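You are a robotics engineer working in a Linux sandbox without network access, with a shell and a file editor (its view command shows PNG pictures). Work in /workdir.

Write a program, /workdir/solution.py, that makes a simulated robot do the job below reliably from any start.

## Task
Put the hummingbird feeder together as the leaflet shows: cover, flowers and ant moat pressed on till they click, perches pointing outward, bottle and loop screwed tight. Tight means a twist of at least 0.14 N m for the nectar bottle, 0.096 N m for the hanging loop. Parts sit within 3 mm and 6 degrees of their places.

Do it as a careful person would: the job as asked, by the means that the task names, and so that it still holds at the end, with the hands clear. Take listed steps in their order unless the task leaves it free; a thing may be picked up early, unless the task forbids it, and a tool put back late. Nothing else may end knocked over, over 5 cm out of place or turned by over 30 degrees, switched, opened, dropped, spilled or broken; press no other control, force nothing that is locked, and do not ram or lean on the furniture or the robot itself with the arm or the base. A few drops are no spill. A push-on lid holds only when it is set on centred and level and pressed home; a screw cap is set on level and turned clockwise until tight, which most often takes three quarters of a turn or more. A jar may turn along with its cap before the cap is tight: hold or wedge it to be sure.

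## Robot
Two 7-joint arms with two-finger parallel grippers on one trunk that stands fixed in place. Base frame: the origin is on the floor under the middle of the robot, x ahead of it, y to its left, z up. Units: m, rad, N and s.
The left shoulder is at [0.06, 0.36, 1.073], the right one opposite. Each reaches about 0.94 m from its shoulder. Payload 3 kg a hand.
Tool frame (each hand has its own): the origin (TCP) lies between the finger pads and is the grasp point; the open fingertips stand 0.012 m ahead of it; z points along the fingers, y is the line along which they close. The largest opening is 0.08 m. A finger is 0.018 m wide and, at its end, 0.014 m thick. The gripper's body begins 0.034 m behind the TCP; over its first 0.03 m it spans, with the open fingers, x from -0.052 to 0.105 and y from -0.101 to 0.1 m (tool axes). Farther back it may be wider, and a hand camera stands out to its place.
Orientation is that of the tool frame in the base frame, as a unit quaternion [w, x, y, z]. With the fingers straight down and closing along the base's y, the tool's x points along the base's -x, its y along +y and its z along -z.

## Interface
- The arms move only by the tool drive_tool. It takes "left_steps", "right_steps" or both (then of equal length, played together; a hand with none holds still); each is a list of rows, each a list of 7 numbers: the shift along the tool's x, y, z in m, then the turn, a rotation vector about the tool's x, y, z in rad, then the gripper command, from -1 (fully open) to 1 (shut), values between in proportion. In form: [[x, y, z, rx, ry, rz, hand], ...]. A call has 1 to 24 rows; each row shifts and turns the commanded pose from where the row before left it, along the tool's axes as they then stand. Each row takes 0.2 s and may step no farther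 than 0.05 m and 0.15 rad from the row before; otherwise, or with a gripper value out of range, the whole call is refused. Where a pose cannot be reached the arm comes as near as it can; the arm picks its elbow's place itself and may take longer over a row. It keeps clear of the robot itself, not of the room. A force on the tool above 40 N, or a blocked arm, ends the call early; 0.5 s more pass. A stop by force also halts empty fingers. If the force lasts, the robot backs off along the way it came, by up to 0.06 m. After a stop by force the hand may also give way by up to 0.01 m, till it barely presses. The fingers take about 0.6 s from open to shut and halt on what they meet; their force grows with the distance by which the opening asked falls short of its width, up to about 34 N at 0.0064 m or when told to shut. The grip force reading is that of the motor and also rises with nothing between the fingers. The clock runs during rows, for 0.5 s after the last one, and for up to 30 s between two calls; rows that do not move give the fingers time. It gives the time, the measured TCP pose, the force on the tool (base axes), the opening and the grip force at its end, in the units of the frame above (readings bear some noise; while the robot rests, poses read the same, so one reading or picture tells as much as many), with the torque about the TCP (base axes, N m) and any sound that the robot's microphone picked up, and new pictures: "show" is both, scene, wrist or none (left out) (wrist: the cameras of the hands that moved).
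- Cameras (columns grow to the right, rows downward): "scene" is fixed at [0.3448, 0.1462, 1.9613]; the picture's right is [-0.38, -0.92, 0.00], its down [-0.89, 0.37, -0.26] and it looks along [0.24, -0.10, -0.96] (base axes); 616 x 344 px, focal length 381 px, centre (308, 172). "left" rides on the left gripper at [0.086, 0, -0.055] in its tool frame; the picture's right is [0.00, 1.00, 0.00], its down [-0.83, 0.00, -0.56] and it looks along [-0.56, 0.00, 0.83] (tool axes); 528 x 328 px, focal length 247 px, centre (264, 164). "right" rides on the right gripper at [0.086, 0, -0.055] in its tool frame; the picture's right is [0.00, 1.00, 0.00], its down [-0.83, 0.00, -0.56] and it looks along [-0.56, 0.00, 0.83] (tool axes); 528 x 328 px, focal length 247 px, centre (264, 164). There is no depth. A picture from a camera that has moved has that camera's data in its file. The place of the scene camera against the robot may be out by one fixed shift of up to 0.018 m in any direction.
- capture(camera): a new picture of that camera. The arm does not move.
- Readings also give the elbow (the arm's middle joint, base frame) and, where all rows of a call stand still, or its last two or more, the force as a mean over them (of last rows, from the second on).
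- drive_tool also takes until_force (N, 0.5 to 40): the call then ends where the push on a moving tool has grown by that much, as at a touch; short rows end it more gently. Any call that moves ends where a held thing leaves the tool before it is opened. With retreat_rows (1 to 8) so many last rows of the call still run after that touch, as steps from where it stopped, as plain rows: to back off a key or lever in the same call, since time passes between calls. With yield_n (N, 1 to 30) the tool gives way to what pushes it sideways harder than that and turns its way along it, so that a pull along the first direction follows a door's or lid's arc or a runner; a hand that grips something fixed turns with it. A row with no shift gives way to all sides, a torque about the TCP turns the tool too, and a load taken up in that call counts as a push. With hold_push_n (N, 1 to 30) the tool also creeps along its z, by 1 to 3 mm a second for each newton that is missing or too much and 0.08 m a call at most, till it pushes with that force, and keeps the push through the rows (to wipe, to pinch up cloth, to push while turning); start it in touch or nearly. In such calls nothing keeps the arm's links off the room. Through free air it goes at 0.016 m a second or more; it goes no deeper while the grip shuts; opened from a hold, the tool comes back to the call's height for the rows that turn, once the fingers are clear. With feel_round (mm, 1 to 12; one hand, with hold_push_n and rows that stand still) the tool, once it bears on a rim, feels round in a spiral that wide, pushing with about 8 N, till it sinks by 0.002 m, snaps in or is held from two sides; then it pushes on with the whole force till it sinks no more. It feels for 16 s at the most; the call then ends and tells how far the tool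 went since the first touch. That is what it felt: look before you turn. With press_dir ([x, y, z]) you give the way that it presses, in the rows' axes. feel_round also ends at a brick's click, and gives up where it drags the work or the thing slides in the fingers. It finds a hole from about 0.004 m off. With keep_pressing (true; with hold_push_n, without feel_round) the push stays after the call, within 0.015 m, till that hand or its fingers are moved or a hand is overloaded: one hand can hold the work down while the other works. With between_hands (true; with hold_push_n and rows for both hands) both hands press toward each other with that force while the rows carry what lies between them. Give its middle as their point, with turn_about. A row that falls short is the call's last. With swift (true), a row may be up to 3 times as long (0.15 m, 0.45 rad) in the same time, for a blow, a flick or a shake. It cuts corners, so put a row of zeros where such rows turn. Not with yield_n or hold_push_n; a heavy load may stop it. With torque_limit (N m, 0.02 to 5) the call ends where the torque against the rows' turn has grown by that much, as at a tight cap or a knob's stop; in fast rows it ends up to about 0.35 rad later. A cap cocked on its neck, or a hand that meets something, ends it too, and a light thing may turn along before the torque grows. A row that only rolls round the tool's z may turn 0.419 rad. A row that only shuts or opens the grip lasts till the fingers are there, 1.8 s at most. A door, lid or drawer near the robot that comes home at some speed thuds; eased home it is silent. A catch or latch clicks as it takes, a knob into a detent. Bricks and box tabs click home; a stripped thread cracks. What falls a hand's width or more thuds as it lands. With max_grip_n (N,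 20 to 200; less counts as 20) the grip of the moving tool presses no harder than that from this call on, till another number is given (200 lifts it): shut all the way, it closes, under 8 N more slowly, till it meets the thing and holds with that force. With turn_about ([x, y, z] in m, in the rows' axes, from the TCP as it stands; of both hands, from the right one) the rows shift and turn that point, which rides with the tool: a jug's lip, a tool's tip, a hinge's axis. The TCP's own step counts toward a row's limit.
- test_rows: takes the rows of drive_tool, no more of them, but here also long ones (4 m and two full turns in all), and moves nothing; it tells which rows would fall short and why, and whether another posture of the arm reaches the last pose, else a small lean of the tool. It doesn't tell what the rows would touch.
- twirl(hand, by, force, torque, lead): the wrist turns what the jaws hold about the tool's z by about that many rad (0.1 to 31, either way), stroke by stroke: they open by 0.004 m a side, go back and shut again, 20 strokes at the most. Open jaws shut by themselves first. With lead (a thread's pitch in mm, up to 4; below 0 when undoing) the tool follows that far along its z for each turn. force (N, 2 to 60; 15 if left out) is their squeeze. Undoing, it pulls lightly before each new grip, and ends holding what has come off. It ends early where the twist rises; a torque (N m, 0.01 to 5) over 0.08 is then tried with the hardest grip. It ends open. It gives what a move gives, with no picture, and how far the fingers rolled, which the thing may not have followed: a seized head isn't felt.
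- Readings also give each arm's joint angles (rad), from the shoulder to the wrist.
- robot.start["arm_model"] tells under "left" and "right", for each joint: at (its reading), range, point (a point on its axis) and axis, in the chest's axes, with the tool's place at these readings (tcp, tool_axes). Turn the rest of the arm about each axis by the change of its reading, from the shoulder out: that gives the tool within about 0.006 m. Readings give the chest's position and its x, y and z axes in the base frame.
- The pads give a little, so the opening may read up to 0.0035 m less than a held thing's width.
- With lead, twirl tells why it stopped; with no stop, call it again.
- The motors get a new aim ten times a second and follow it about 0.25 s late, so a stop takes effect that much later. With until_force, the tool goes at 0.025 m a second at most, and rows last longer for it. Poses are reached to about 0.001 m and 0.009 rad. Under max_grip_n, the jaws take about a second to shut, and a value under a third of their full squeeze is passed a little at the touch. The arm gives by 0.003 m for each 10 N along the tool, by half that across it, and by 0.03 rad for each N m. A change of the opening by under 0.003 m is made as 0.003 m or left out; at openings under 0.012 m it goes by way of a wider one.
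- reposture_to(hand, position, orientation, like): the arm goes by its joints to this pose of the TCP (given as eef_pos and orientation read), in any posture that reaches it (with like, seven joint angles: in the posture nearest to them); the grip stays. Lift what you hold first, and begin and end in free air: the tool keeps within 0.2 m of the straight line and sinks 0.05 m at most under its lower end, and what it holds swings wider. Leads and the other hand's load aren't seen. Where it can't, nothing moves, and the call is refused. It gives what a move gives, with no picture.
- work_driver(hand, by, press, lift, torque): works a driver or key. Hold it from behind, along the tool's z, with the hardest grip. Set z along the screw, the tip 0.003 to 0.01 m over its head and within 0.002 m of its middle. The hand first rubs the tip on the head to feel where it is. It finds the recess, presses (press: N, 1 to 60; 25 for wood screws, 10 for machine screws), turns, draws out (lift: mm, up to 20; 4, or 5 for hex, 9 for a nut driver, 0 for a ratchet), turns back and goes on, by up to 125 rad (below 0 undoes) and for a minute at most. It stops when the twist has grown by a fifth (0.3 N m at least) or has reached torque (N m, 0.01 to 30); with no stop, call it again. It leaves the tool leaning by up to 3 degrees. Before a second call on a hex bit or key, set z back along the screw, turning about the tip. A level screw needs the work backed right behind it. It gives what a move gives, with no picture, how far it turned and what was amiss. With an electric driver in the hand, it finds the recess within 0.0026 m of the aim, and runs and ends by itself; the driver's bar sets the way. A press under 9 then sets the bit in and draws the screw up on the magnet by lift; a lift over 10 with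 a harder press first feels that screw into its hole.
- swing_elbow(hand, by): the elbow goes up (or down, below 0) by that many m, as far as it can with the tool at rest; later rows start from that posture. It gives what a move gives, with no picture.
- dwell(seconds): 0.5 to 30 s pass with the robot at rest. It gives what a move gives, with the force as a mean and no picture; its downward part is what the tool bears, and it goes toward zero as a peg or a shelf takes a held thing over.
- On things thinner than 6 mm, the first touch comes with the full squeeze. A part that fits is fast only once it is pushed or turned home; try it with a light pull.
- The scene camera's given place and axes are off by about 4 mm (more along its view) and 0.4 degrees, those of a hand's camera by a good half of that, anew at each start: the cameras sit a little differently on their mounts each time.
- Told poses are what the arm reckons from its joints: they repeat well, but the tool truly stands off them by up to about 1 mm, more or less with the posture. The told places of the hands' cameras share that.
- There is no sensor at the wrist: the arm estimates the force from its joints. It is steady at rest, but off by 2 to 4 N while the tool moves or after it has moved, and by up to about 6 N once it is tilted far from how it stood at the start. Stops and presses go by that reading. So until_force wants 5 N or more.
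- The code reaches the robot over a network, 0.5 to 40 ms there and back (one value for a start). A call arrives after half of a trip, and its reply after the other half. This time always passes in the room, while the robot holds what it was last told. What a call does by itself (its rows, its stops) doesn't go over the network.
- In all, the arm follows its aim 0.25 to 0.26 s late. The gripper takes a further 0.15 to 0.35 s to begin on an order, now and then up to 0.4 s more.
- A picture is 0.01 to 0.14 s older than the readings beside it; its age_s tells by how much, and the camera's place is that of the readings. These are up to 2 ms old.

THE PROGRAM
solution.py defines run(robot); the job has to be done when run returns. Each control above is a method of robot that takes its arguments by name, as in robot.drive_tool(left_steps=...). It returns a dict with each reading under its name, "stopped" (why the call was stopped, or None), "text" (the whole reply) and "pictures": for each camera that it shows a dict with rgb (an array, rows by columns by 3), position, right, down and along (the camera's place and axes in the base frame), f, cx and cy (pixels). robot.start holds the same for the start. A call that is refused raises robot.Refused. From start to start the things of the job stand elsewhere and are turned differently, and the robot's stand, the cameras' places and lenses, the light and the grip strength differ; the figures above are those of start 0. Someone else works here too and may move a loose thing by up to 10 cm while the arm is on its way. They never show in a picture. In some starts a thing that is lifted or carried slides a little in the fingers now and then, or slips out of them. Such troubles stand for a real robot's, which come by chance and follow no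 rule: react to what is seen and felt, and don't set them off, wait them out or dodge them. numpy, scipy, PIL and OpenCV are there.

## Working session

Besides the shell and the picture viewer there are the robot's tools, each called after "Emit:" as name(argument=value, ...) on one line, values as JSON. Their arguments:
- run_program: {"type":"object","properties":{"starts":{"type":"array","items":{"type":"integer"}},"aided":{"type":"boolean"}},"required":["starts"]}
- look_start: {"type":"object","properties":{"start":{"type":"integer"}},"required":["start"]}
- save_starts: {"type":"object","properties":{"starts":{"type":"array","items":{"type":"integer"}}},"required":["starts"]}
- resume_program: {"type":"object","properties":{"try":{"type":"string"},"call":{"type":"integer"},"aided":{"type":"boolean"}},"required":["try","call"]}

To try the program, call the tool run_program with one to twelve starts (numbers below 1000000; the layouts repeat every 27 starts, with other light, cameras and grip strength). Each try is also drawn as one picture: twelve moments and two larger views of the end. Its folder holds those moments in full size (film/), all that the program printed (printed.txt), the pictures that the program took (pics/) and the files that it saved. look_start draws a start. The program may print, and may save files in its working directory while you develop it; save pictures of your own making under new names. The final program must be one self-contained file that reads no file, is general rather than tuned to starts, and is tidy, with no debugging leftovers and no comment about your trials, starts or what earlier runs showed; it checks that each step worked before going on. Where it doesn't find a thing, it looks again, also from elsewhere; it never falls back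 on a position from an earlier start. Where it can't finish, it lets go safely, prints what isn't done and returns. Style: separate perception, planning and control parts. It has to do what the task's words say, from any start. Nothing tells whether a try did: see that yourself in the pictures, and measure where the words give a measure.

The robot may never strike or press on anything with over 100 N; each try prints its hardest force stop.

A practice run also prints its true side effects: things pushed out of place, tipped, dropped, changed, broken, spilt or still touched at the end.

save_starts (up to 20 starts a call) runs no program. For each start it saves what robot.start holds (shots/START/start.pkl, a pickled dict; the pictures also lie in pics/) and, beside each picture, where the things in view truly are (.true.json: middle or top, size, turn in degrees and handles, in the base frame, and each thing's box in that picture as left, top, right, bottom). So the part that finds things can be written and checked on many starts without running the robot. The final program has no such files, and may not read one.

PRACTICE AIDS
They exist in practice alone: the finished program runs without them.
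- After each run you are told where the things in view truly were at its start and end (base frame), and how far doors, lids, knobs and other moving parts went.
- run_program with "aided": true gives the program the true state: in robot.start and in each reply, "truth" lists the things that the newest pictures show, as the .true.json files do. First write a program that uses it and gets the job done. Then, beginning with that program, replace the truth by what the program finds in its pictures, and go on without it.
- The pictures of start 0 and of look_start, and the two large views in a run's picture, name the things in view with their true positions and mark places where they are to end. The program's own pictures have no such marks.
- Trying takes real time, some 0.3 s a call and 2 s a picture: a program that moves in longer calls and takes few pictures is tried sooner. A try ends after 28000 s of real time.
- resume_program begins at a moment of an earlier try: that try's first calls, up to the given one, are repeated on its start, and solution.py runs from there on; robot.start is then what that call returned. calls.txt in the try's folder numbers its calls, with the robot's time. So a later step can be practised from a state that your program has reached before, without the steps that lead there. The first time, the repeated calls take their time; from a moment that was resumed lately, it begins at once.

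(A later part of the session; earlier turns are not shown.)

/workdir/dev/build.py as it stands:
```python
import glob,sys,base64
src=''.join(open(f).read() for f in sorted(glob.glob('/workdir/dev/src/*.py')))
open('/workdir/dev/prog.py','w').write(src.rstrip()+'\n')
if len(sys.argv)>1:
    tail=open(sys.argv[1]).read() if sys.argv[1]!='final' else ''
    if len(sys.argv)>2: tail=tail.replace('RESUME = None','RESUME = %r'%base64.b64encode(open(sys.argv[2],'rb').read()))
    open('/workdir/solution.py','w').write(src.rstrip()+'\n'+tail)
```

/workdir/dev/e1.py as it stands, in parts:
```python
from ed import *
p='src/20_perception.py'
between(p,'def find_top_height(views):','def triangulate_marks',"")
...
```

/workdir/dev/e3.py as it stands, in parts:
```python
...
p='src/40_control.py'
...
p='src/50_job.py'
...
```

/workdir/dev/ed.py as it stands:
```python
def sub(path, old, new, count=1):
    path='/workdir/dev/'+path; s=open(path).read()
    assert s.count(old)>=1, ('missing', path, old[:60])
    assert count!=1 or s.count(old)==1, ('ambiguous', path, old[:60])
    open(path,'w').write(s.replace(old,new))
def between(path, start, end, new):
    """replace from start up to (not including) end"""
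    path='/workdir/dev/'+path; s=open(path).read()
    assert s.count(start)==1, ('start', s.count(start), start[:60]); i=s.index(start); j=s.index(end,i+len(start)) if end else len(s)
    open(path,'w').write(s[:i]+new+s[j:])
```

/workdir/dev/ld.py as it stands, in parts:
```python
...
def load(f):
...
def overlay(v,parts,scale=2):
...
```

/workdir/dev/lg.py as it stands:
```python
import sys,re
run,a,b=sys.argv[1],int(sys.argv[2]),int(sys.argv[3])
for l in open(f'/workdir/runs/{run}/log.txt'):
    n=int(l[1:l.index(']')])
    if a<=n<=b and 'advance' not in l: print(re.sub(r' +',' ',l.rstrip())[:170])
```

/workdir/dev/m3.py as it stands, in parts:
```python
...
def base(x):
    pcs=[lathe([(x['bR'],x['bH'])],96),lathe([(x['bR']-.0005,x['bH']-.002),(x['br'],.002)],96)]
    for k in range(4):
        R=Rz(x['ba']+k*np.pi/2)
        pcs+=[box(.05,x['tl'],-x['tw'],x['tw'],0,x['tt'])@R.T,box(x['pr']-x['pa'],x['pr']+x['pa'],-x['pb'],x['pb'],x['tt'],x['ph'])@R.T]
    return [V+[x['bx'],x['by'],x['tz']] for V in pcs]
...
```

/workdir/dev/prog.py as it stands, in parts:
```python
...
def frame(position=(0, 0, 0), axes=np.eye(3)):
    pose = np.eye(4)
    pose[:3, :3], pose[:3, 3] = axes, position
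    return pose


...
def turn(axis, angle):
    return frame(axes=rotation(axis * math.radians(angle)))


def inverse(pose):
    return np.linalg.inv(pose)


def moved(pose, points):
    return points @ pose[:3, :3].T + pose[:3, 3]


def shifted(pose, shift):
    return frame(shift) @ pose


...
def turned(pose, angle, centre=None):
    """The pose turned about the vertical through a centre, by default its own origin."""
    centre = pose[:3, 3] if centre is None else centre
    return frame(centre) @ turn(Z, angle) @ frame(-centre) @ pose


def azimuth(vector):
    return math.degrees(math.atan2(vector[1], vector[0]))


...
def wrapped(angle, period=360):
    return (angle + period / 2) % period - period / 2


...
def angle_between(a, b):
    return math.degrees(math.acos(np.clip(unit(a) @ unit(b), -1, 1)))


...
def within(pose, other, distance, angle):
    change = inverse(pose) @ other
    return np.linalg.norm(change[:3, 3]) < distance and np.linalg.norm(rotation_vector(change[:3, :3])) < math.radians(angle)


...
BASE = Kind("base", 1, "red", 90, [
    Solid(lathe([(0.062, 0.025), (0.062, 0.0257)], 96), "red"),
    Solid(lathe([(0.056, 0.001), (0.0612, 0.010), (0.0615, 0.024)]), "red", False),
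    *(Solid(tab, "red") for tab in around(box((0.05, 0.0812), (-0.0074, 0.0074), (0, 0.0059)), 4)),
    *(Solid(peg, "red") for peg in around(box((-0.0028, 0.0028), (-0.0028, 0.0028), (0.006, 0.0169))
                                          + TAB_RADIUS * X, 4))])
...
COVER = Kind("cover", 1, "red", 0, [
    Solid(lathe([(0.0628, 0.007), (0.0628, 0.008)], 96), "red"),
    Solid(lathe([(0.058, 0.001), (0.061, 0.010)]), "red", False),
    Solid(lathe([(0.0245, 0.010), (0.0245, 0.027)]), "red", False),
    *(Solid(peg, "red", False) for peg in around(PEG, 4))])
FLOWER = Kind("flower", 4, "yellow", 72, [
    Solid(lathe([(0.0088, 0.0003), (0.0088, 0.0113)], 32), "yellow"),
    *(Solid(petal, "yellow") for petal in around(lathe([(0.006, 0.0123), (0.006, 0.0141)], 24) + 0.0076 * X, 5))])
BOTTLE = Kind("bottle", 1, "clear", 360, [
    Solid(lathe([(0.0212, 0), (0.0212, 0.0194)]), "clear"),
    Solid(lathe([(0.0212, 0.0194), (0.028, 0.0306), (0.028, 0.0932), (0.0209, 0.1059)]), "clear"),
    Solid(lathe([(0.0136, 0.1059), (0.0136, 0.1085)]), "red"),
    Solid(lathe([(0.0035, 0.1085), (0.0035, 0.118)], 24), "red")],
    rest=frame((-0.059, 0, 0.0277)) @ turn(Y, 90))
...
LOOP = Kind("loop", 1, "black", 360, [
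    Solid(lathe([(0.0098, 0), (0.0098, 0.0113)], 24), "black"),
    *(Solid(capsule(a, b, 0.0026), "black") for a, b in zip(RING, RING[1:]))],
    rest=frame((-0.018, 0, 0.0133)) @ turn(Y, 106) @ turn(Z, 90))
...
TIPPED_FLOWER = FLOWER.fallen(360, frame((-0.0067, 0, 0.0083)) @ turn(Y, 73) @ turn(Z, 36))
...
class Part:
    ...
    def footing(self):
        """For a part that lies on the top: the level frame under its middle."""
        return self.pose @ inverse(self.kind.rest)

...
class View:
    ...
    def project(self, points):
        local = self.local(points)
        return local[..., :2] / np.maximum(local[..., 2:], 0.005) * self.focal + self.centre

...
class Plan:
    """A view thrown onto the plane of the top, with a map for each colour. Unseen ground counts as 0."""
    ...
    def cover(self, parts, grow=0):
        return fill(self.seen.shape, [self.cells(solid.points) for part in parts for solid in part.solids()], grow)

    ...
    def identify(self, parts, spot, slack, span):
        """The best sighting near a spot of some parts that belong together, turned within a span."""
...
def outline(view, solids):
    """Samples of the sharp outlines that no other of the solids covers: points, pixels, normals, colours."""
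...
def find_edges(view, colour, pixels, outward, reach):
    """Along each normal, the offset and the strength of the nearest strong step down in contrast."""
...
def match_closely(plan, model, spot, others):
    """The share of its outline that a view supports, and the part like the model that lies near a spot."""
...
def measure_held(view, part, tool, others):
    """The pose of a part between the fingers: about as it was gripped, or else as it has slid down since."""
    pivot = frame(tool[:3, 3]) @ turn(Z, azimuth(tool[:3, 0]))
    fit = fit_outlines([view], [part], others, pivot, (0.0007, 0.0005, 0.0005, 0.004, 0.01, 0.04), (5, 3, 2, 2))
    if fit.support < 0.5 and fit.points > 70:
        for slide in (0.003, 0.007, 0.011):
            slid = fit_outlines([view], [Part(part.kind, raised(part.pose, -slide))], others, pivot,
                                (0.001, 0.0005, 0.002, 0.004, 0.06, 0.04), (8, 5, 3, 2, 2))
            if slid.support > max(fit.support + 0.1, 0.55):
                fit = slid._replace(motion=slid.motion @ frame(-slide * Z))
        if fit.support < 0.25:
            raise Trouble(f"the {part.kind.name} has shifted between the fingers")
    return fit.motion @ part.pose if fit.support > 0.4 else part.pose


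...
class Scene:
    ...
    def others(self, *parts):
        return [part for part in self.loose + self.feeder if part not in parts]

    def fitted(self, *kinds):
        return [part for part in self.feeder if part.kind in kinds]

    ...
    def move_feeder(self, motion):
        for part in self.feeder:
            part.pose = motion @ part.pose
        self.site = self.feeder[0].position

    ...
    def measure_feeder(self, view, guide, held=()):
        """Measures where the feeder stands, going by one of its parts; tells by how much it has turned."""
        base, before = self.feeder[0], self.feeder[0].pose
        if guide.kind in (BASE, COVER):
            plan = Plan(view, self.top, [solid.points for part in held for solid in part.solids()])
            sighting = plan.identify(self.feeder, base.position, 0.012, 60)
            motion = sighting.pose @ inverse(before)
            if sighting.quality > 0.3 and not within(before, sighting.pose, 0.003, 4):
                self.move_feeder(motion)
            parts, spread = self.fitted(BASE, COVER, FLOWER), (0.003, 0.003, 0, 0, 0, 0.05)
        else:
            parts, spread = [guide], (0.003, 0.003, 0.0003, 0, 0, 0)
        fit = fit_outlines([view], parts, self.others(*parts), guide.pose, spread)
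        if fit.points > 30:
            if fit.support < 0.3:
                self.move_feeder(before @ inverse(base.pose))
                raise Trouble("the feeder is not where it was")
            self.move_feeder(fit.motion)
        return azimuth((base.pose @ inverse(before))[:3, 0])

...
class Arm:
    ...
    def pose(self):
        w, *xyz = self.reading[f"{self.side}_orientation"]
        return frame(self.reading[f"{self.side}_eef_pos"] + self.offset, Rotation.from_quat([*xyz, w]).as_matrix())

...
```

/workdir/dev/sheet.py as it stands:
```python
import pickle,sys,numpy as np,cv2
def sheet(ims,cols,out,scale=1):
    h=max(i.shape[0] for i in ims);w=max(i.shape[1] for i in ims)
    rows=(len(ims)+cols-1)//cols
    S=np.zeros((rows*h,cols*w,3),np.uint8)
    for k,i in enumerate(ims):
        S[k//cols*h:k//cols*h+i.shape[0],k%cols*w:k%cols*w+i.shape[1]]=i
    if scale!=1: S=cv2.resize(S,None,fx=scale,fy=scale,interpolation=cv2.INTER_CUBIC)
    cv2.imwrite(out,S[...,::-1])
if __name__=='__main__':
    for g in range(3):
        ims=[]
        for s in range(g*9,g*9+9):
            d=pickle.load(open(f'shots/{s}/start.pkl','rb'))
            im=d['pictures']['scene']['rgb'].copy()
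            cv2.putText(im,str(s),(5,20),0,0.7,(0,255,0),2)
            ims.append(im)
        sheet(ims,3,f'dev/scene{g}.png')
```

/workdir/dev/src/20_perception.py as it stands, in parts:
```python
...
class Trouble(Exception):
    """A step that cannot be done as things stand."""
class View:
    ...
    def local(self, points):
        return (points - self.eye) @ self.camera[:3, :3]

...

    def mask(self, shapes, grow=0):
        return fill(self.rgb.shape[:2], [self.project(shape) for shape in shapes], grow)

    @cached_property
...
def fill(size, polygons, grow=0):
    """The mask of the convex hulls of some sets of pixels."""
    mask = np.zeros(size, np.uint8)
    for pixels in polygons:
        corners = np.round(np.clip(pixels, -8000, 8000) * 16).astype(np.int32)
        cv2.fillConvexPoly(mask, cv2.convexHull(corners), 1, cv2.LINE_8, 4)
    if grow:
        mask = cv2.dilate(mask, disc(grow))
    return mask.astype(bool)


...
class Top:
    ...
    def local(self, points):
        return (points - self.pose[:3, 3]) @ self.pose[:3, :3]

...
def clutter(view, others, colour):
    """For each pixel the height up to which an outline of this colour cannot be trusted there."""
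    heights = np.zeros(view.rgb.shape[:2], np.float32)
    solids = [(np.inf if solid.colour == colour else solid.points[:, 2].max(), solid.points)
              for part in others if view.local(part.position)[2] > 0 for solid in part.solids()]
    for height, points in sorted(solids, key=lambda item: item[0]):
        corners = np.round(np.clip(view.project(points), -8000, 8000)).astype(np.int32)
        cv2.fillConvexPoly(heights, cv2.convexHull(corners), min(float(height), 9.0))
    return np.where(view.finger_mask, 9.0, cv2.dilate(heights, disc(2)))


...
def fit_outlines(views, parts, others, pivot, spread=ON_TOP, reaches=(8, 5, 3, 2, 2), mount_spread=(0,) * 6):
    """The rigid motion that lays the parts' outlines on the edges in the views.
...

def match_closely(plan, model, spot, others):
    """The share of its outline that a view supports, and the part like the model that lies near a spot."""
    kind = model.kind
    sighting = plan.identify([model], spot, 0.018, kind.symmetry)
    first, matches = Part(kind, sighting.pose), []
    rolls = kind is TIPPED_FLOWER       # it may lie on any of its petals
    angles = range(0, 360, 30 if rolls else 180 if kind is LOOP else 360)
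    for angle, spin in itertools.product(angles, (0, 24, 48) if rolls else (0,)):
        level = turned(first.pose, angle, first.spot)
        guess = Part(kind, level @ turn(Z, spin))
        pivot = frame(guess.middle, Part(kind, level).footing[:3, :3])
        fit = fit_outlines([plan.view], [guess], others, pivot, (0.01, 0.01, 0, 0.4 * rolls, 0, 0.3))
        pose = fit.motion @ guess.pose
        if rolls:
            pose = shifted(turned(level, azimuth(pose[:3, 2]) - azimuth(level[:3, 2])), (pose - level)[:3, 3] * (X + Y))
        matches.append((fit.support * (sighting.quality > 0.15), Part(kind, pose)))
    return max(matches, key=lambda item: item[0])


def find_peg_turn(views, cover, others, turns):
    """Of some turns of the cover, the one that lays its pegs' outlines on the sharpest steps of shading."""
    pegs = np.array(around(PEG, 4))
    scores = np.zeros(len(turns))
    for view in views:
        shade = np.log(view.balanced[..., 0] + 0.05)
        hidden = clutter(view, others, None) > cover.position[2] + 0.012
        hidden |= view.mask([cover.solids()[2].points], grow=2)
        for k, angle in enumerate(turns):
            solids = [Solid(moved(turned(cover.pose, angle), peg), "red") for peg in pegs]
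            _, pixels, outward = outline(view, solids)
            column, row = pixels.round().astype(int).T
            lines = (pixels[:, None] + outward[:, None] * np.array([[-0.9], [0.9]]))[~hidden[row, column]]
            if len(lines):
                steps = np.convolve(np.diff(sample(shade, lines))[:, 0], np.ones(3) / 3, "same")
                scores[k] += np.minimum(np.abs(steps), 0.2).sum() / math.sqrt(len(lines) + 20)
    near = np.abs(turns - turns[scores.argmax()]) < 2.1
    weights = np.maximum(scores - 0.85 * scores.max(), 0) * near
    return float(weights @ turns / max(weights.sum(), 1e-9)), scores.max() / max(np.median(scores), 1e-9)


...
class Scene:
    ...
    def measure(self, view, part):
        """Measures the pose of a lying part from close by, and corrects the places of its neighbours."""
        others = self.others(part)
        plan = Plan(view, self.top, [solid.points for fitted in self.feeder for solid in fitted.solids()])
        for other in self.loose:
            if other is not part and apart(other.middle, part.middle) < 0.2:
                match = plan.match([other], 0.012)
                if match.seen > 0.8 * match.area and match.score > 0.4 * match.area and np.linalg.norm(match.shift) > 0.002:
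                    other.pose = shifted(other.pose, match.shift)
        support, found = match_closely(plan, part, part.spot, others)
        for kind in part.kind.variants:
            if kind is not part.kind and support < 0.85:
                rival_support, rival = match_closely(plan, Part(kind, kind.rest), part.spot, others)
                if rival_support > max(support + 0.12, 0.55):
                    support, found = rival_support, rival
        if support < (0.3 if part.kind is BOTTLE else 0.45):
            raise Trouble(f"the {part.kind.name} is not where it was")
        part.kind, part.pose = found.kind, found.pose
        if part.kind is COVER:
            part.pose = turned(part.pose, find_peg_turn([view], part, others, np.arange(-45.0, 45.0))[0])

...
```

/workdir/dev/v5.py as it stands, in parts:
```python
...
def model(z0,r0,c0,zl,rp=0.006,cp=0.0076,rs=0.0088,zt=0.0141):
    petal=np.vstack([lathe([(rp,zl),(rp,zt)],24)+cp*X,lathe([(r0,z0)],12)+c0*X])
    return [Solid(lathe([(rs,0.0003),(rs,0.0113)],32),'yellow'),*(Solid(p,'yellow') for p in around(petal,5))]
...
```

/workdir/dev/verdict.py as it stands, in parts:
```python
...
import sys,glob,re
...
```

```bash
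cd /workdir/dev; python verdict.py 030 | grep -v "elbow\|text\|no arm" | cut -c1-150 | awk '/start4/{s=1} /start6/{s=0} !s' ; cat crop.py
```

```text
030_start1 Rcov~ Rcov~ Rcov~ Rcov~ | held 3
     [36]   ! measure the cover is not where it was 0.03/265
     [36]   ! carry_out the cover is not where it was 
     [68]   ! carry_out the right arm was stopped: stopped in row 1 (right hand): the held thing left the tool; the commanded pose is now the measured
     [91]   ! take_stock not in sight: cover, bottle 0.32/175 0.24/140 0.18/196
     [110]   ! take_stock not in sight: cover 0.20/187 0.37/144 0.16/174
     [129]   ! take_stock not in sight: cover, bottle 0.21/139 0.20/122 0.18/194
     [147]   ! take_stock not in sight: cover 0.22/188 0.33/142 0.14/175
     [166]   ! take_stock not in sight: cover, bottle 0.24/140 0.17/121 0.19/194
     [184]   ! take_stock not in sight: cover 0.29/188 0.40/143 0.16/172
     [203]   ! take_stock not in sight: perch, cover, bottle 0.26/141 0.20/121 0.19/194
     [221]   ! take_stock not in sight: cover 0.19/187 0.39/144 0.14/177
     [240]   ! take_stock not in sight: perch, cover, bottle 0.24/174 0.20/121 0.20/194
     [258]   ! take_stock not in sight: cover 0.24/187 0.40/144 0.14/176
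     [277]   ! take_stock not in sight: cover, bottle 0.34/174 0.19/122 0.19/194
     [295]   ! take_stock not in sight: cover 0.28/186 0.36/144 0.12/179
     [314]   ! take_stock not in sight: cover, bottle 0.34/173 0.17/121 0.21/194
     [332]   ! take_stock not in sight: cover 0.22/187 0.37/145 0.23/174
     [351]   ! take_stock not in sight: cover, bottle 0.30/175 0.18/121 0.18/194
     [369]   ! take_stock not in sight: cover 0.23/186 0.38/144 0.19/176
     [388]   ! take_stock not in sight: cover, bottle 0.15/194 0.36/174 0.19/194
     [406]   ! take_stock not in sight: cover 0.23/188 0.39/145 0.13/178
     [425]   ! take_stock not in sight: cover, bottle 0.15/195 0.25/174 0.20/194
     [443]   ! take_stock not in sight: cover 0.26/188 0.40/146 0.13/175
     [462]   ! take_stock not in sight: cover, bottle 0.30/174 0.17/122 0.21/194
     [480]   ! take_stock not in sight: cover 0.20/187 0.40/143 0.14/179
     [499]   ! take_stock not in sight: cover, bottle 0.34/175 0.20/121 0.19/194
     [517]   ! take_stock not in sight: cover 0.21/189 0.36/142 0.13/179
     [536]   ! take_stock not in sight: cover, bottle 0.28/174 0.19/121 0.17/194
     [554]   ! take_stock not in sight: cover 0.27/188 0.37/143 0.10/176
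     [554] GAVE UP not in sight: cover
030_start11 Rper~ Rper~ Rcov~ Rbas> Rper> Lper> Lper> Lper> Lper> Rcov> Rcov> Rcov> Lflo> Lflo> Lflo> Lflo> Rbot~ Rbot> Rbot> Rmoa> Rloo~ Lloo> | held
     [192]   ! measure the cover is not where it was 0.04/255
     [192]   ! carry_out the cover is not where it was 
     [341]   ! measure the bottle is not where it was 0.40/291
     [341]   ! carry_out the bottle is not where it was 
     [496]   ! measure the loop is not where it was 0.19/165 0.29/192
     [496]   ! carry_out the loop is not where it was 
     [636] DONE setbacks 3 t1504
030_start12 Rcov~ Rcov~ Rbas> Rper> Lper> Lper> Lper~ Lper> Rper~ Rper> Rcov> Lflo> Lflo> Lflo> Lflo> Rbot> Rbot> Rmoa> Rloo> | held 13
     [555] DONE setbacks 0 t1354
030_start13 Rbas> Rbas> Rper> Rper> Rper> Lper~ Rper> Rcov> Rflo> Rflo> Rflo> Rflo> Rbot~ Rbot> Rbot> Rmoa> Rloo~ Rloo~ Rloo> | held 13
     [534] DONE setbacks 0 t1379
030_start3 Rmoa~ Rcov~ Rcov~ Rmoa~ Rbas> Rbas> Rper> Rper> Lper~ Rper> Lper~ Rper> Rcov> Rflo> Rflo> Rflo> Lflo~ Rflo> Rbot> Rbot> Rmoa> Rloo> Rloo~ R
     [31]   ! calibrate the cover is not where it was 0.17/1636
     [31]   ! carry_out the cover is not where it was 
     [109]   ! carry_out the fingers missed the base 
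     [496]   ! measure_feeder the feeder is not where it was 0.21/437
     [576]   ! measure the loop is not where it was 0.34/212 0.22/262
     [576]   ! carry_out the loop is not where it was 
     [619]   ! confirm the loop is not seen in its place 0.08/225
     [619]   ! carry_out the loop is not seen in its place 
     [658]   ! measure the loop is not where it was 0.30/135 0.19/254
     [658]   ! carry_out the loop is not where it was 
     [796] DONE setbacks 6 t1835
030_start6 Rcov~ Rcov~ Rbas> Lper> Lper> Lper> Lper~ Lper> Rper~ Rper~ Rper> Rcov> Lflo> Lflo> Lflo> Lflo> Lflo> Rbot> Rbot> Rmoa> Rmoa> Rmoa> Rmoa> R
     [333]   ! check_load the flower has shifted between the fingers 0.10/98 0.04/96 0.09/99
     [333]   ! carry_out the flower has shifted between the fingers 
     [477]   ! measure_feeder the feeder is not where it was 0.26/457
     [619]   ! measure the moat is not where it was 0.43/170
     [619]   ! carry_out the moat is not where it was 
     [641]   ! measure the moat is not where it was 0.40/169
     [641]   ! carry_out the moat is not where it was 
     [663]   ! measure the moat is not where it was 0.42/168
     [663]   ! carry_out the moat is not where it was 
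     [694]   ! carry_out the right arm was stopped: stopped in row 5 (right hand): the held thing left the tool; the commanded pose is now the measure
     [856] DONE setbacks 9 t2220
030_start7 Rcov~ Rcov~ Rbas> Lper> Lper> Lper> Lper> Lper~ Rper> Lper~ Rper> Rcov> Rflo> Rflo> Lflo> Lflo> Rbot> Rbot> Rbot~ Rbot> Rmoa> Rloo~ Rloo> |
     [96]   ! measure_feeder the feeder is not where it was 0.00/230
     [96]   ! carry_out the feeder is not where it was 
     [630] DONE setbacks 1 t1492
030_start8  | held 0
     [17]   ! take_stock not in sight: base, flower, bottle, loop 0.29/198 0.21/219 0.19/205
     [35] GAVE UP not in sight: base, bottle
030_start9 Rcov~ Rcov~ Rbas> Lper> Lper> Lper> Lper> Lper~ Lper> Rper~ Rper> Rcov> Lflo> Lflo> Lflo> Lflo> Rbot> Rbot> Rmoa> Rloo~ Rloo> | held 14
     [33]   ! measure the cover is not where it was 0.42/252
     [129]   ! confirm the perch is not seen in its place 0.30/125
     [129]   ! carry_out the perch is not seen in its place 
     [154]   ! measure the perch is not where it was 0.92/166
     [154]   ! carry_out the perch is not where it was 
     [616] DONE setbacks 2 t1483
from ld import *
# usage: crop.py run:call[:tag] ...   zoom on the part of each dump
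ims=[]
for a in sys.argv[1:]:
    run,n,*tag=a.split(':'); f=sorted(glob.glob(f'/workdir/runs/{run}/d{int(n):04d}_{tag[0] if tag else "*"}.pkl'))[-1]
    o,t=load(f); v=o[1]; p=o[2]; px=v.project(moved(p.pose,p.kind.points)); c=(px.min(0)+px.max(0))/2; half=min(max(np.ptp(px,axis=0).max()*0.65,50),164)
    im=overlay(v,[p],3); lo=((c-half)*3).astype(int)
    ims.append(cv2.warpAffine(im,np.array([[1,0,-lo[0]],[0,1,-lo[1]]],np.float32)*(330/(6*half)),(330,330),flags=cv2.INTER_AREA) if half<70 else cv2.resize(cv2.warpAffine(cv2.dilate(im,np.ones((2,2))),np.array([[1,0,-lo[0]],[0,1,-lo[1]]],np.float32),(int(6*half),)*2),(330,330),interpolation=cv2.INTER_AREA))
sheet(ims,4,'/workdir/dev/a.png')
```

```bash
cd /workdir/dev; python crop.py 030_start6:619:measure 030_start6:663:measure 030_start11:496:measure 030_start3:576:measure 030_start3:658:measure 030_start11:341:measure 030_start9:33:measure 030_start9:154:measure 030_start3:496:feeder 030_start6:477:feeder 030_start7:96:feeder 030_start9:129:feeder
```

```text
(no output)
```

View /workdir/dev/a.png

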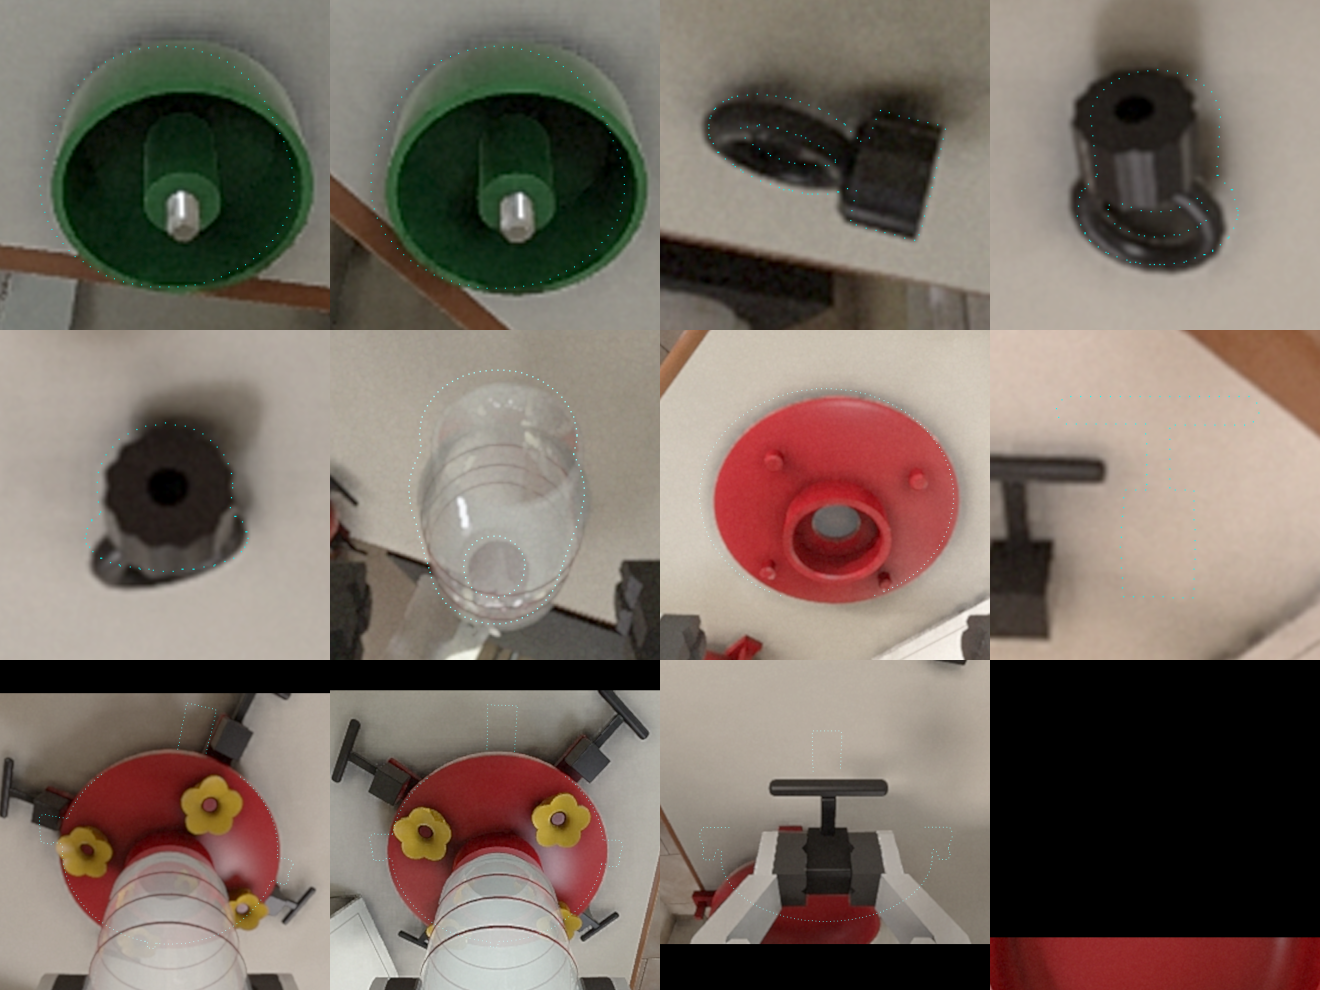

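```bash
cd /workdir/dev; cat > g1.py <<'EOF'
from ld import *
import prog
def crop(v,p,extra=None,size=330):
    px=v.project(moved(p.pose,p.kind.points)); c=(px.min(0)+px.max(0))/2; half=max(np.ptp(px,axis=0).max()*0.7,30); k=size/(2*half)
    M=np.array([[k,0,-(c[0]-half)*k],[0,k,-(c[1]-half)*k]]); im=cv2.warpAffine(v.rgb,M,(size,size),flags=cv2.INTER_CUBIC); im=(255*(im/255.)**0.7).astype(np.uint8)
    solids=p.solids()
    for col in {s.colour for s in solids if s.sharp}:
        pts,pix,out=outline(v,[s for s in solids if s.colour==col]); off,st=find_edges(v,col,pix,out,2)
        thr=max(0.3*np.percentile(st,75),0.025)
        for q,o,d,s in zip(pix,out,off,st):
            a=(q*k+M[:,2]).round().astype(int); cv2.circle(im,tuple(a.tolist()),1,(0,255,255) if s>thr and abs(d)<0.9 else (255,0,255) if s>thr else (255,255,0),-1)
    return im
if __name__=='__main__':
  ims=[]
  for a in sys.argv[1:]:
    run,n=a.split(':'); o,t=load(f'/workdir/runs/{run}/d{int(n):04d}_measure.pkl'); s,v,p=o
    plan=Plan(v,s.top,[so.points for f in s.feeder for so in f.solids()]); sg=plan.identify([p],p.spot,0.018,p.kind.symmetry)
    sup,f=match_closely(plan,p,p.spot,s.others(p)); T=[x for x in t if p.kind.name in x['name']]
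    print(a,p.kind.name,'quality %.2f support %.2f'%(sg.quality,sup),'sight',((Part(p.kind,sg.pose).middle-p.middle)*1e3).round(1),'fit',((f.middle-p.middle)*1e3).round(1),[(x['centre'],x['tilt']) for x in T][:1],'dist %.2f'%np.linalg.norm(v.eye-p.middle))
    ims.append(crop(v,f))
  sheet(ims,4,'a.png')
EOF
python g1.py 030_start6:619 030_start6:663 030_start11:496 030_start3:576 030_start3:658 030_start11:341 030_start9:33 030_start9:154
```

```text
030_start6:619 moat quality 0.94 support 0.43 sight [ 4.2 -1.4  0. ] fit [ 3.6 -1.3  0. ] [([0.707, -0.481, 0.902], 0)] dist 0.16
030_start6:663 moat quality 0.92 support 0.42 sight [4.2 1.4 0. ] fit [4.2 1.7 0. ] [([0.707, -0.481, 0.902], 0)] dist 0.16
030_start11:496 loop quality 0.00 support 0.00 sight [-16.2 -16.4   0. ] fit [-17.  -14.2   0. ] [([0.676, -0.173, 0.893], 106)] dist 0.14
030_start3:576 loop quality 0.85 support 0.34 sight [1.4 0.  0. ] fit [1.9 0.9 0. ] [([0.688, -0.518, 0.893], 102)] dist 0.13
030_start3:658 loop quality 0.75 support 0.30 sight [ 1.4 -1.4  0. ] fit [-1.5  0.5  0. ] [([0.683, -0.175, 0.893], 102)] dist 0.13
030_start11:341 bottle quality 0.07 support 0.00 sight [-6.4 -3.2  0. ] fit [-5.7  0.2  0. ] [([0.748, -0.253, 0.913], 90)] dist 0.18
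030_start9:33 cover quality 0.72 support 0.42 sight [4.1 1.4 0. ] fit [5.5 1.1 0. ] [([0.612, 0.023, 0.898], 0)] dist 0.17
030_start9:154 perch quality -0.07 support 0.00 sight [-13.1 -17.3   0. ] fit [-13.6 -28.   -0. ] [([0.514, -0.062, 0.899], 0)] dist 0.15
```

View /workdir/dev/a.png

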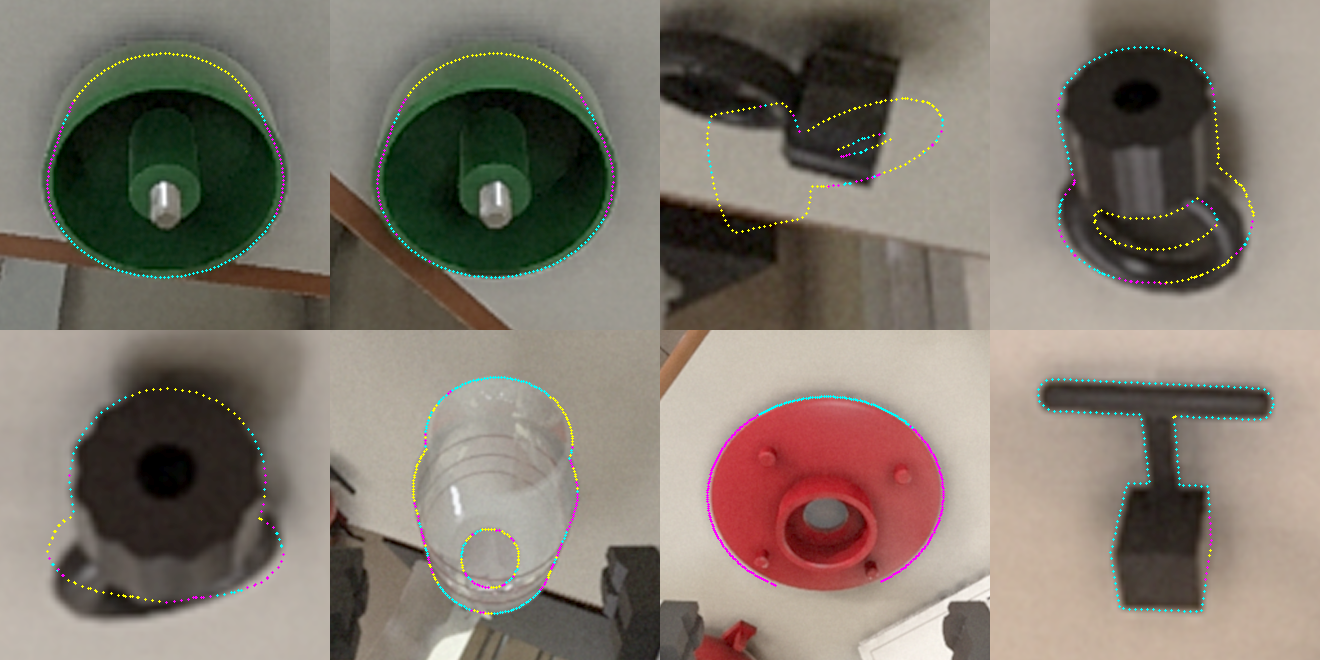

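```bash
cd /workdir/dev; cat > g2.py <<'EOF'
from ld import *
ims=[]
for a in sys.argv[1:]:
    run,n=a.split(':'); o,t=load(f'/workdir/runs/{run}/d{int(n):04d}_measure.pkl'); s,v,p=o
    plan=Plan(v,s.top,[so.points for f in s.feeder for so in f.solids()])
    m=plan.maps[p.kind.colour]; im=np.dstack([(m>0)*255,plan.on_top*128,plan.cover([p])*255]).astype(np.uint8)
    ims+=[overlay(v,s.feeder+s.loose,1),cv2.resize(im.transpose(1,0,2),(528,328))]; print(v.white,s.top.pose[:3,3],s.top.size)
sheet(ims,2,'a.png')
EOF
python g2.py 030_start11:496 030_start11:341
```

```text
[116.  108.   92.5] [ 0.61819877 -0.52085574  0.886     ] [0.417 0.9  ]
[145. 136. 124.] [ 0.61819877 -0.52085574  0.886     ] [0.417 0.9  ]
```

View /workdir/dev/a.png

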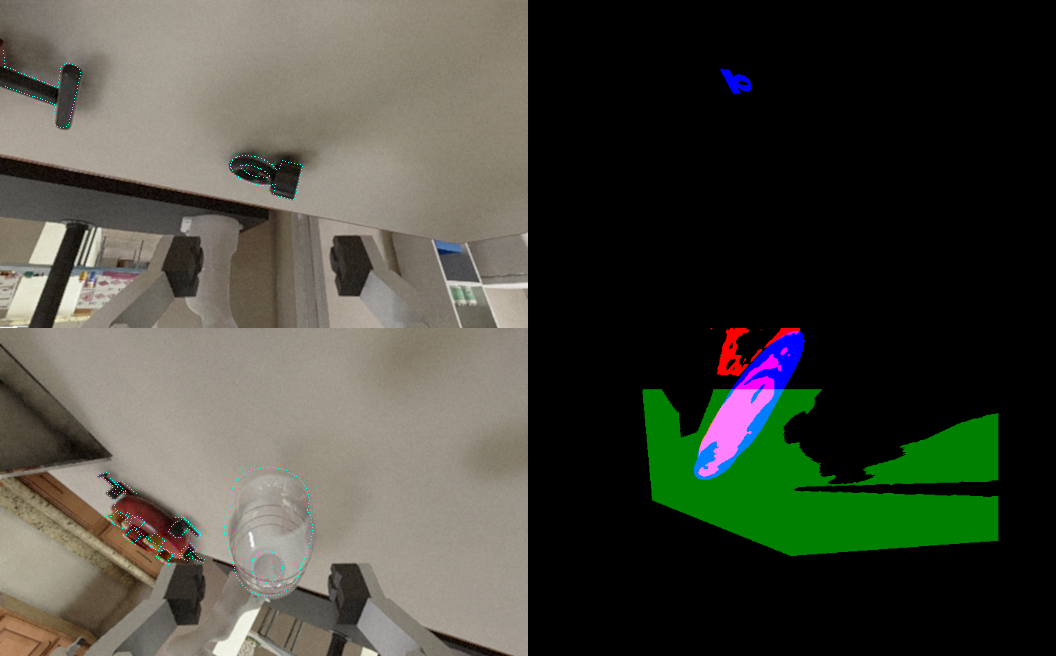

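```bash
cd /workdir/dev; cat > e4.py <<'EOF'
from ed import *
p='src/20_perception.py'
sub(p,'''    def mask(self, shapes, grow=0):
        return fill(self.rgb.shape[:2], [self.project(shape) for shape in shapes], grow)
''','''    def silhouette(self, shape):
        """Pixels that span what lies in front of the camera of a convex shape."""
        depth = self.local(shape)[:, 2:] - 0.02
        front = depth[:, 0] > 0
        a, b, depth_a, depth_b = shape[front, None], shape[~front], depth[front, None], depth[~front]
        cuts = a + (b - a) * depth_a / (depth_a - depth_b)
        return self.project(np.vstack([shape[front], cuts.reshape(-1, 3)]))

    def mask(self, shapes, grow=0):
        return fill(self.rgb.shape[:2], [self.silhouette(shape) for shape in shapes], grow)
''')
sub(p,'''    for pixels in polygons:
        corners''','''    for pixels in filter(len, polygons):
        corners''')
between(p,'''              for part in others if view.local(part.position)[2] > 0''','''    return np.where(view.finger_mask''','''              for part in others for solid in part.solids()]
    for height, points in sorted(solids, key=lambda item: item[0]):
        if len(corners := np.round(view.silhouette(points)).astype(np.int32)):
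            cv2.fillConvexPoly(heights, cv2.convexHull(corners), min(float(height), 9.0))
''')
between(p,'def match_closely(','def find_peg_turn','''def match_closely(plan, model, spot, others):
    """The part like the model that lies near a spot, with the evidence for it: that of its outline and in all."""
    kind = model.kind
    sighting = plan.identify([model], spot, 0.018, kind.symmetry)
    first, matches = Part(kind, sighting.pose), []
    spins = {TIPPED_FLOWER: (0, 24, 48), LOOP: (0, 25, -25)}.get(kind, (0,))     # these lie rolled in more than one way
    rolls = len(spins) > 1
    for angle, spin in itertools.product(range(0, 360, {TIPPED_FLOWER: 30, LOOP: 180}.get(kind, 360)), spins):
        level = turned(first.pose, angle, first.spot)
        guess = Part(kind, level @ turn(Z, spin))
        pivot = frame(guess.middle, Part(kind, level).footing[:3, :3])
        fit = fit_outlines([plan.view], [guess], others, pivot, (0.01, 0.01, 0, 0.4 * rolls, 0.03 * rolls, 0.3))
        pose = fit.motion @ guess.pose
        if rolls:
            pose = shifted(turned(level, azimuth(pose[:3, 2]) - azimuth(level[:3, 2])), (pose - level)[:3, 3] * (X + Y))
        matches.append((fit.support, fit.support + 0.4 * max(sighting.quality, 0), Part(kind, pose)))
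    return max(matches, key=lambda item: item[0])


''')
between(p,'        support, found = match_closely(plan, part, part.spot, others)','        part.kind, part.pose = found','''        support, evidence, found = match_closely(plan, part, part.spot, others)
        for kind in part.kind.variants:
            if kind is not part.kind and support < 0.85:
                rival = match_closely(plan, Part(kind, kind.rest), part.spot, others)
                if rival[0] > max(support + 0.12, 0.55):
                    support, evidence, found = rival
        if evidence < (0.42 if part.kind is BOTTLE else 0.55):
            raise Trouble(f"the {part.kind.name} is not where it was")
''')
sub('g1.py','sup,f=match_closely','sup,ev,f=match_closely')
EOF
python e4.py; python build.py; python g1.py 030_start6:619 030_start11:496 030_start3:576 030_start3:658 030_start11:341 030_start9:33 030_start9:154 030_start12:441
```

```text
030_start6:619 moat quality 0.94 support 0.43 sight [ 4.2 -1.4  0. ] fit [ 3.6 -1.3  0. ] [([0.707, -0.481, 0.902], 0)] dist 0.16
030_start11:496 loop quality 0.80 support 0.63 sight [4.  5.5 0. ] fit [0.1 1.4 0. ] [([0.676, -0.173, 0.893], 106)] dist 0.14
030_start3:576 loop quality 0.85 support 0.61 sight [1.4 0.  0. ] fit [2.1 1.3 0. ] [([0.688, -0.518, 0.893], 102)] dist 0.13
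030_start3:658 loop quality 0.75 support 0.78 sight [ 1.4 -1.4  0. ] fit [-2.5  1.   0. ] [([0.683, -0.175, 0.893], 102)] dist 0.13
030_start11:341 bottle quality 0.07 support 0.40 sight [-6.4 -3.2  0. ] fit [-5.7  0.2  0. ] [([0.748, -0.253, 0.913], 90)] dist 0.18
030_start9:33 cover quality 0.72 support 0.42 sight [4.1 1.4 0. ] fit [5.5 1.1 0. ] [([0.612, 0.023, 0.898], 0)] dist 0.17
030_start9:154 perch quality -0.07 support 0.92 sight [-13.1 -17.3   0. ] fit [-13.6 -28.   -0. ] [([0.514, -0.062, 0.899], 0)] dist 0.15
030_start12:441 loop quality 0.72 support 0.88 sight [-2.8  1.4  0. ] fit [-2.1  2.9  0. ] [([0.522, -0.231, 0.893], 106)] dist 0.16
```

View /workdir/dev/a.png

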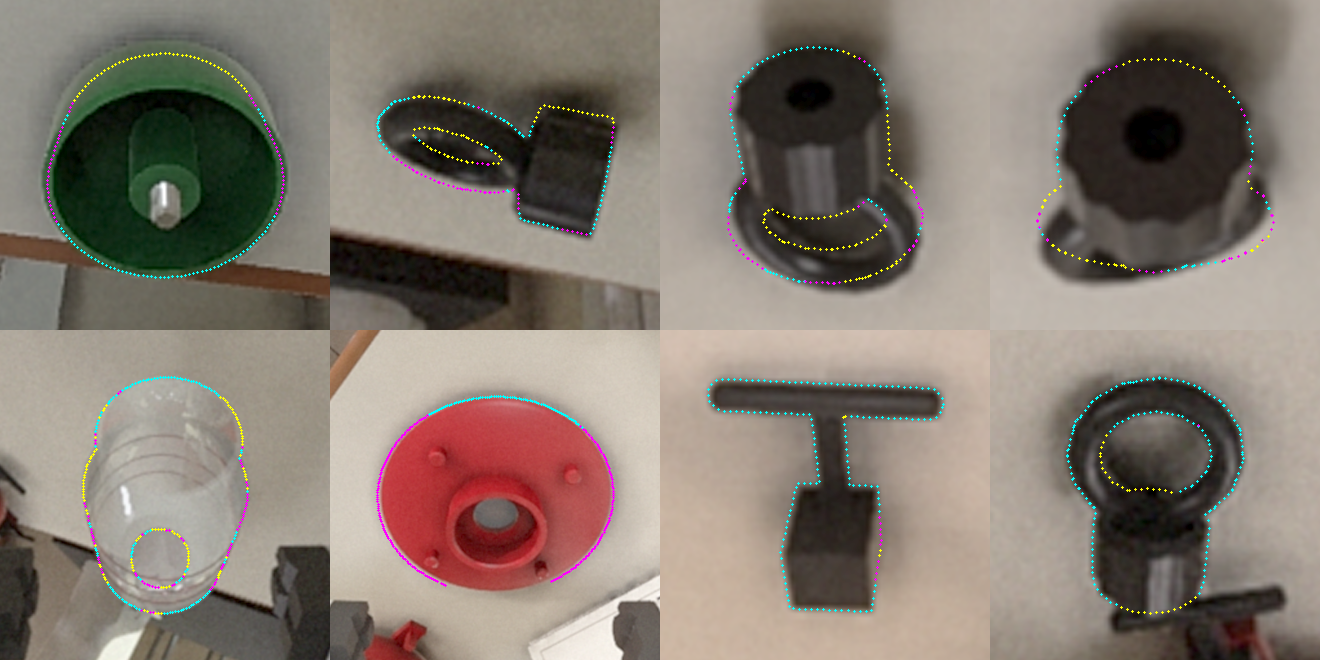

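```bash
cd /workdir/dev; cat > e5.py <<'EOF'
from ed import *
p='src/20_perception.py'
sub(p,'''    fit = fit_outlines([view], [part], others, pivot, (0.0007, 0.0005, 0.0005, 0.004, 0.01, 0.04), (5, 3, 2, 2))
''','''    fit = fit_outlines([view], [part], others, pivot, (0.0007, 0.0005, 0.0005, 0.004, 0.01, 0.04), (5, 3, 2, 2))
    for spin in (20, -20) if part.kind is LOOP else ():     # it may have lain rolled
        roll = part.pose @ turn(Z, spin) @ inverse(part.pose)
        rolled = fit_outlines([view], [Part(LOOP, roll @ part.pose)], others, pivot,
                              (0.001, 0.0005, 0.001, 0.01, 0.06, 0.2), (8, 5, 3, 2, 2))
        if rolled.support > fit.support + 0.1:
            fit = rolled._replace(motion=rolled.motion @ roll)
''')
between(p,'''        if guide.kind in (BASE, COVER):
            plan = Plan''','''        if fit.points > 30:
            if fit.support < 0.3:''','''        if guide.kind in (BASE, COVER):
            plan = Plan(view, self.top, [solid.points for part in held for solid in part.solids()])
            sighting = plan.identify(self.feeder, base.position, 0.012, 90)
            motion = sighting.pose @ inverse(before)
            if sighting.quality > 0.3 and not within(before, sighting.pose, 0.003, 4):
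                self.move_feeder(motion)
            parts, spread = self.fitted(BASE, COVER, FLOWER), (0.003, 0.003, 0, 0, 0, 0.05)
        else:
            parts, spread = [guide], (0.003, 0.003, 0.0003, 0, 0, 0)
        fit = fit_outlines([view], parts, self.others(*parts), guide.pose, spread)
''')
EOF
python e5.py; python build.py; cat > g3.py <<'EOF'
from ld import *
from g1 import crop
import prog
ims=[]
for f in sorted(glob.glob('/workdir/runs/030*/d*_held.pkl')):
    o,t=load(f) if b'loop' in open(f,'rb').read(3000) else ([None,None,None],0)
    if o[2] is None or o[2].kind is not LOOP: continue
    s,v,p,tool=o; pose=measure_held(v,p,tool,s.others(p)); q=Part(LOOP,pose); T=[x for x in t if 'loop' in x['name']][0]
    c=moved(pose,(LOOP.points.min(0)+LOOP.points.max(0))/2)
    print(f[14:],((c-T['centre'])*1e3).round(1),'tilt %.1f/%d'%(angle_between(pose[:3,2],Z),T['tilt']),'yaw %.1f'%wrapped(azimuth(pose[:3,0])-T['yaw'],180),'mouth moved',((pose-p.pose)[:3,3]*1e3).round(1)); ims.append(crop(v,q))
sheet(ims,4,'a.png')
EOF
python g3.py
cat > g4.py <<'EOF'
from ld import *
for a in sys.argv[1:]:
    run,n=a.split(':'); o,t=load(f'/workdir/runs/{run}/d{int(n):04d}_feeder.pkl'); s,v,g,*held=o; base=s.feeder[0]
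    plan = Plan(v, s.top, [solid.points for part in held for solid in part.solids()]); b=[x for x in t if 'base' in x['name']][0]
    print(a,'true turn',wrapped(b['yaw']-azimuth(base.pose[:3,0]),90),(np.subtract(b['centre'],base.position)[:2]*1e3).round(1))
    for span in (60,90):
        sg=plan.identify(s.feeder, base.position, 0.012, span); print('  ',span,'q %.2f'%sg.quality,azimuth((sg.pose@inverse(base.pose))[:3,0]),((sg.pose-base.pose)[:2,3]*1e3).round(1))
    try: print('  ',s.measure_feeder(v,g,held))
    except Trouble as e: print('  ',e)
EOF
python g4.py 030_start3:496 030_start6:477 030_start9:129; python lg.py 030_start3 470 530 | grep -v elbow;  python lg.py 030_start9 110 160 | grep -v elbow
```

```text
030_start11/d0530_held.pkl [1.  0.9 1.2] tilt 0.9/3 yaw -1.4 mouth moved [ 0.8  0.6 -0.6]
030_start12/d0451_held.pkl [-0.1 -0.1 -0.6] tilt 0.6/0 yaw -0.3 mouth moved [ 0.1 -0.5 -0.1]
030_start13/d0433_held.pkl [-0.1 -1.1 -3.6] tilt 0.4/0 yaw -0.1 mouth moved [-0.2 -1.2  0.4]
030_start3/d0608_held.pkl [ 0.2  1.6 -1.2] tilt 2.2/5 yaw 0.4 mouth moved [0.4 0.6 0.8]
030_start3/d0691_held.pkl [ 0.3  0.  -0.2] tilt 3.1/4 yaw -1.3 mouth moved [ 0.4  0.3 -0. ]
030_start6/d0751_held.pkl [-0.6  1.1 -0.6] tilt 0.4/2 yaw 0.5 mouth moved [-0.4  0.1  0.4]
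030_start7/d0524_held.pkl [0.1 1.2 1.4] tilt 0.9/2 yaw 0.7 mouth moved [0.6 0.4 0.3]
030_start9/d0511_held.pkl [-0.   0.7  3.2] tilt 0.3/0 yaw 1.0 mouth moved [-0.1  0.3  0. ]
030_start3:496 true turn -13.425198324626024 [0.6 0.7]
   60 q 0.00 -29.999999999999993 [-0.2 -0.2]
   90 q 0.00 -45.0 [-0.3 -0.1]
   the feeder is not where it was
030_start6:477 true turn -36.11040342777173 [ 0.8 -0. ]
   60 q 0.00 -29.999999999999996 [ 0.2 -0.2]
   90 q 0.00 -45.0 [ 0.1 -0.3]
   the feeder is not where it was
030_start9:129 true turn 0.45845892057110404 [0.3 0.6]
   60 q 0.95 -1.2627673654326996e-16 [-0.1 -0.3]
   90 q 0.95 -1.2627673654326996e-16 [-0.1 -0.3]
   -0.09557759984883832
[473] feeder base turn -0.1 [ 0.748 -0.3449 0.884 ] err [-0. -0.9 -1.1] yaw -0.7 tilt 0/0 0.65/391
[480] screw 180 z 1.0052 F 20.7
[481] feeder base turn -7.0 [ 0.7518 -0.3486 0.884 ] err [-0.2 -0.6 -1.1] yaw -0.7 tilt 0/0 0.54/413
[486] feeder base turn -0.1 [ 0.7518 -0.3489 0.884 ] err [-0.2 -0.9 -1.1] yaw -0.8 tilt 0/0 0.67/382
[493] screw 15 z 1.0059 F 22.4
[494] feeder base turn -5.8 [ 0.7534 -0.3497 0.884 ] err [ 0.4 -0.7 -1.1] yaw -0.6 tilt 0/0 0.64/427
[495] screw 15 z 1.0058 F 22.3
[496] ! measure_feeder the feeder is not where it was 0.21/437
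[519] stock top 0.884 moa[ 0.63 -0.57] loo[ 0.69 -0.5 ]
[521] feeder base turn 0.1 [ 0.7537 -0.3496 0.884 ] err [-0.3 -0.6 -1.1] yaw -1.5 tilt 0/0 0.75/353
[528] screw 15 z 1.0068 F 19.8
[529] feeder base turn -14.5 [ 0.7549 -0.3504 0.884 ] err [-0.1 -1.4 -1.1] yaw -2.0 tilt 0/0 0.59/428
[119] held [ 0.4 -0. 0.3] [ 0. 0. -0.] w 0.0139 err [ 0. -0.1 2.1] yaw 0.3 tilt 0/0 0.49/37
[119] feeder base turn -0.4 [ 0.5987 -0.0676 0.888 ] err [-0.3 -0.6 2.9] yaw -0.5 tilt 0/0 0.95/174
[124] press 6 -0.3 False
[125] press 9 -0.3 False
[129] feeder base turn -0.1 [ 0.599 -0.0671 0.888 ] err [ 0. -0.1 2.9] yaw -0.6 tilt 0/0 0.92/146
[129] ! confirm the perch is not seen in its place 0.30/125
[129] ! carry_out the perch is not seen in its place
[151] stock top 0.888 per[0.68 0.35] per[ 0.85 -0.14] cov[ 0.58 -0.32] flo[0.65 0.2 ] flo[0.61 0.31] flo[0.56 0.13] flo[0.55 0.29] bot[ 0.63 -0.43] moa[ 0.86 -0.37] loo[ 
[151] MOVE left perch seat cost 3.4 [0.678 0.355] -> [ 0.671 -0.071] pitch 10 t380
[154] ! measure the perch is not where it was 0.92/166
[154] ! carry_out the perch is not where it was
```

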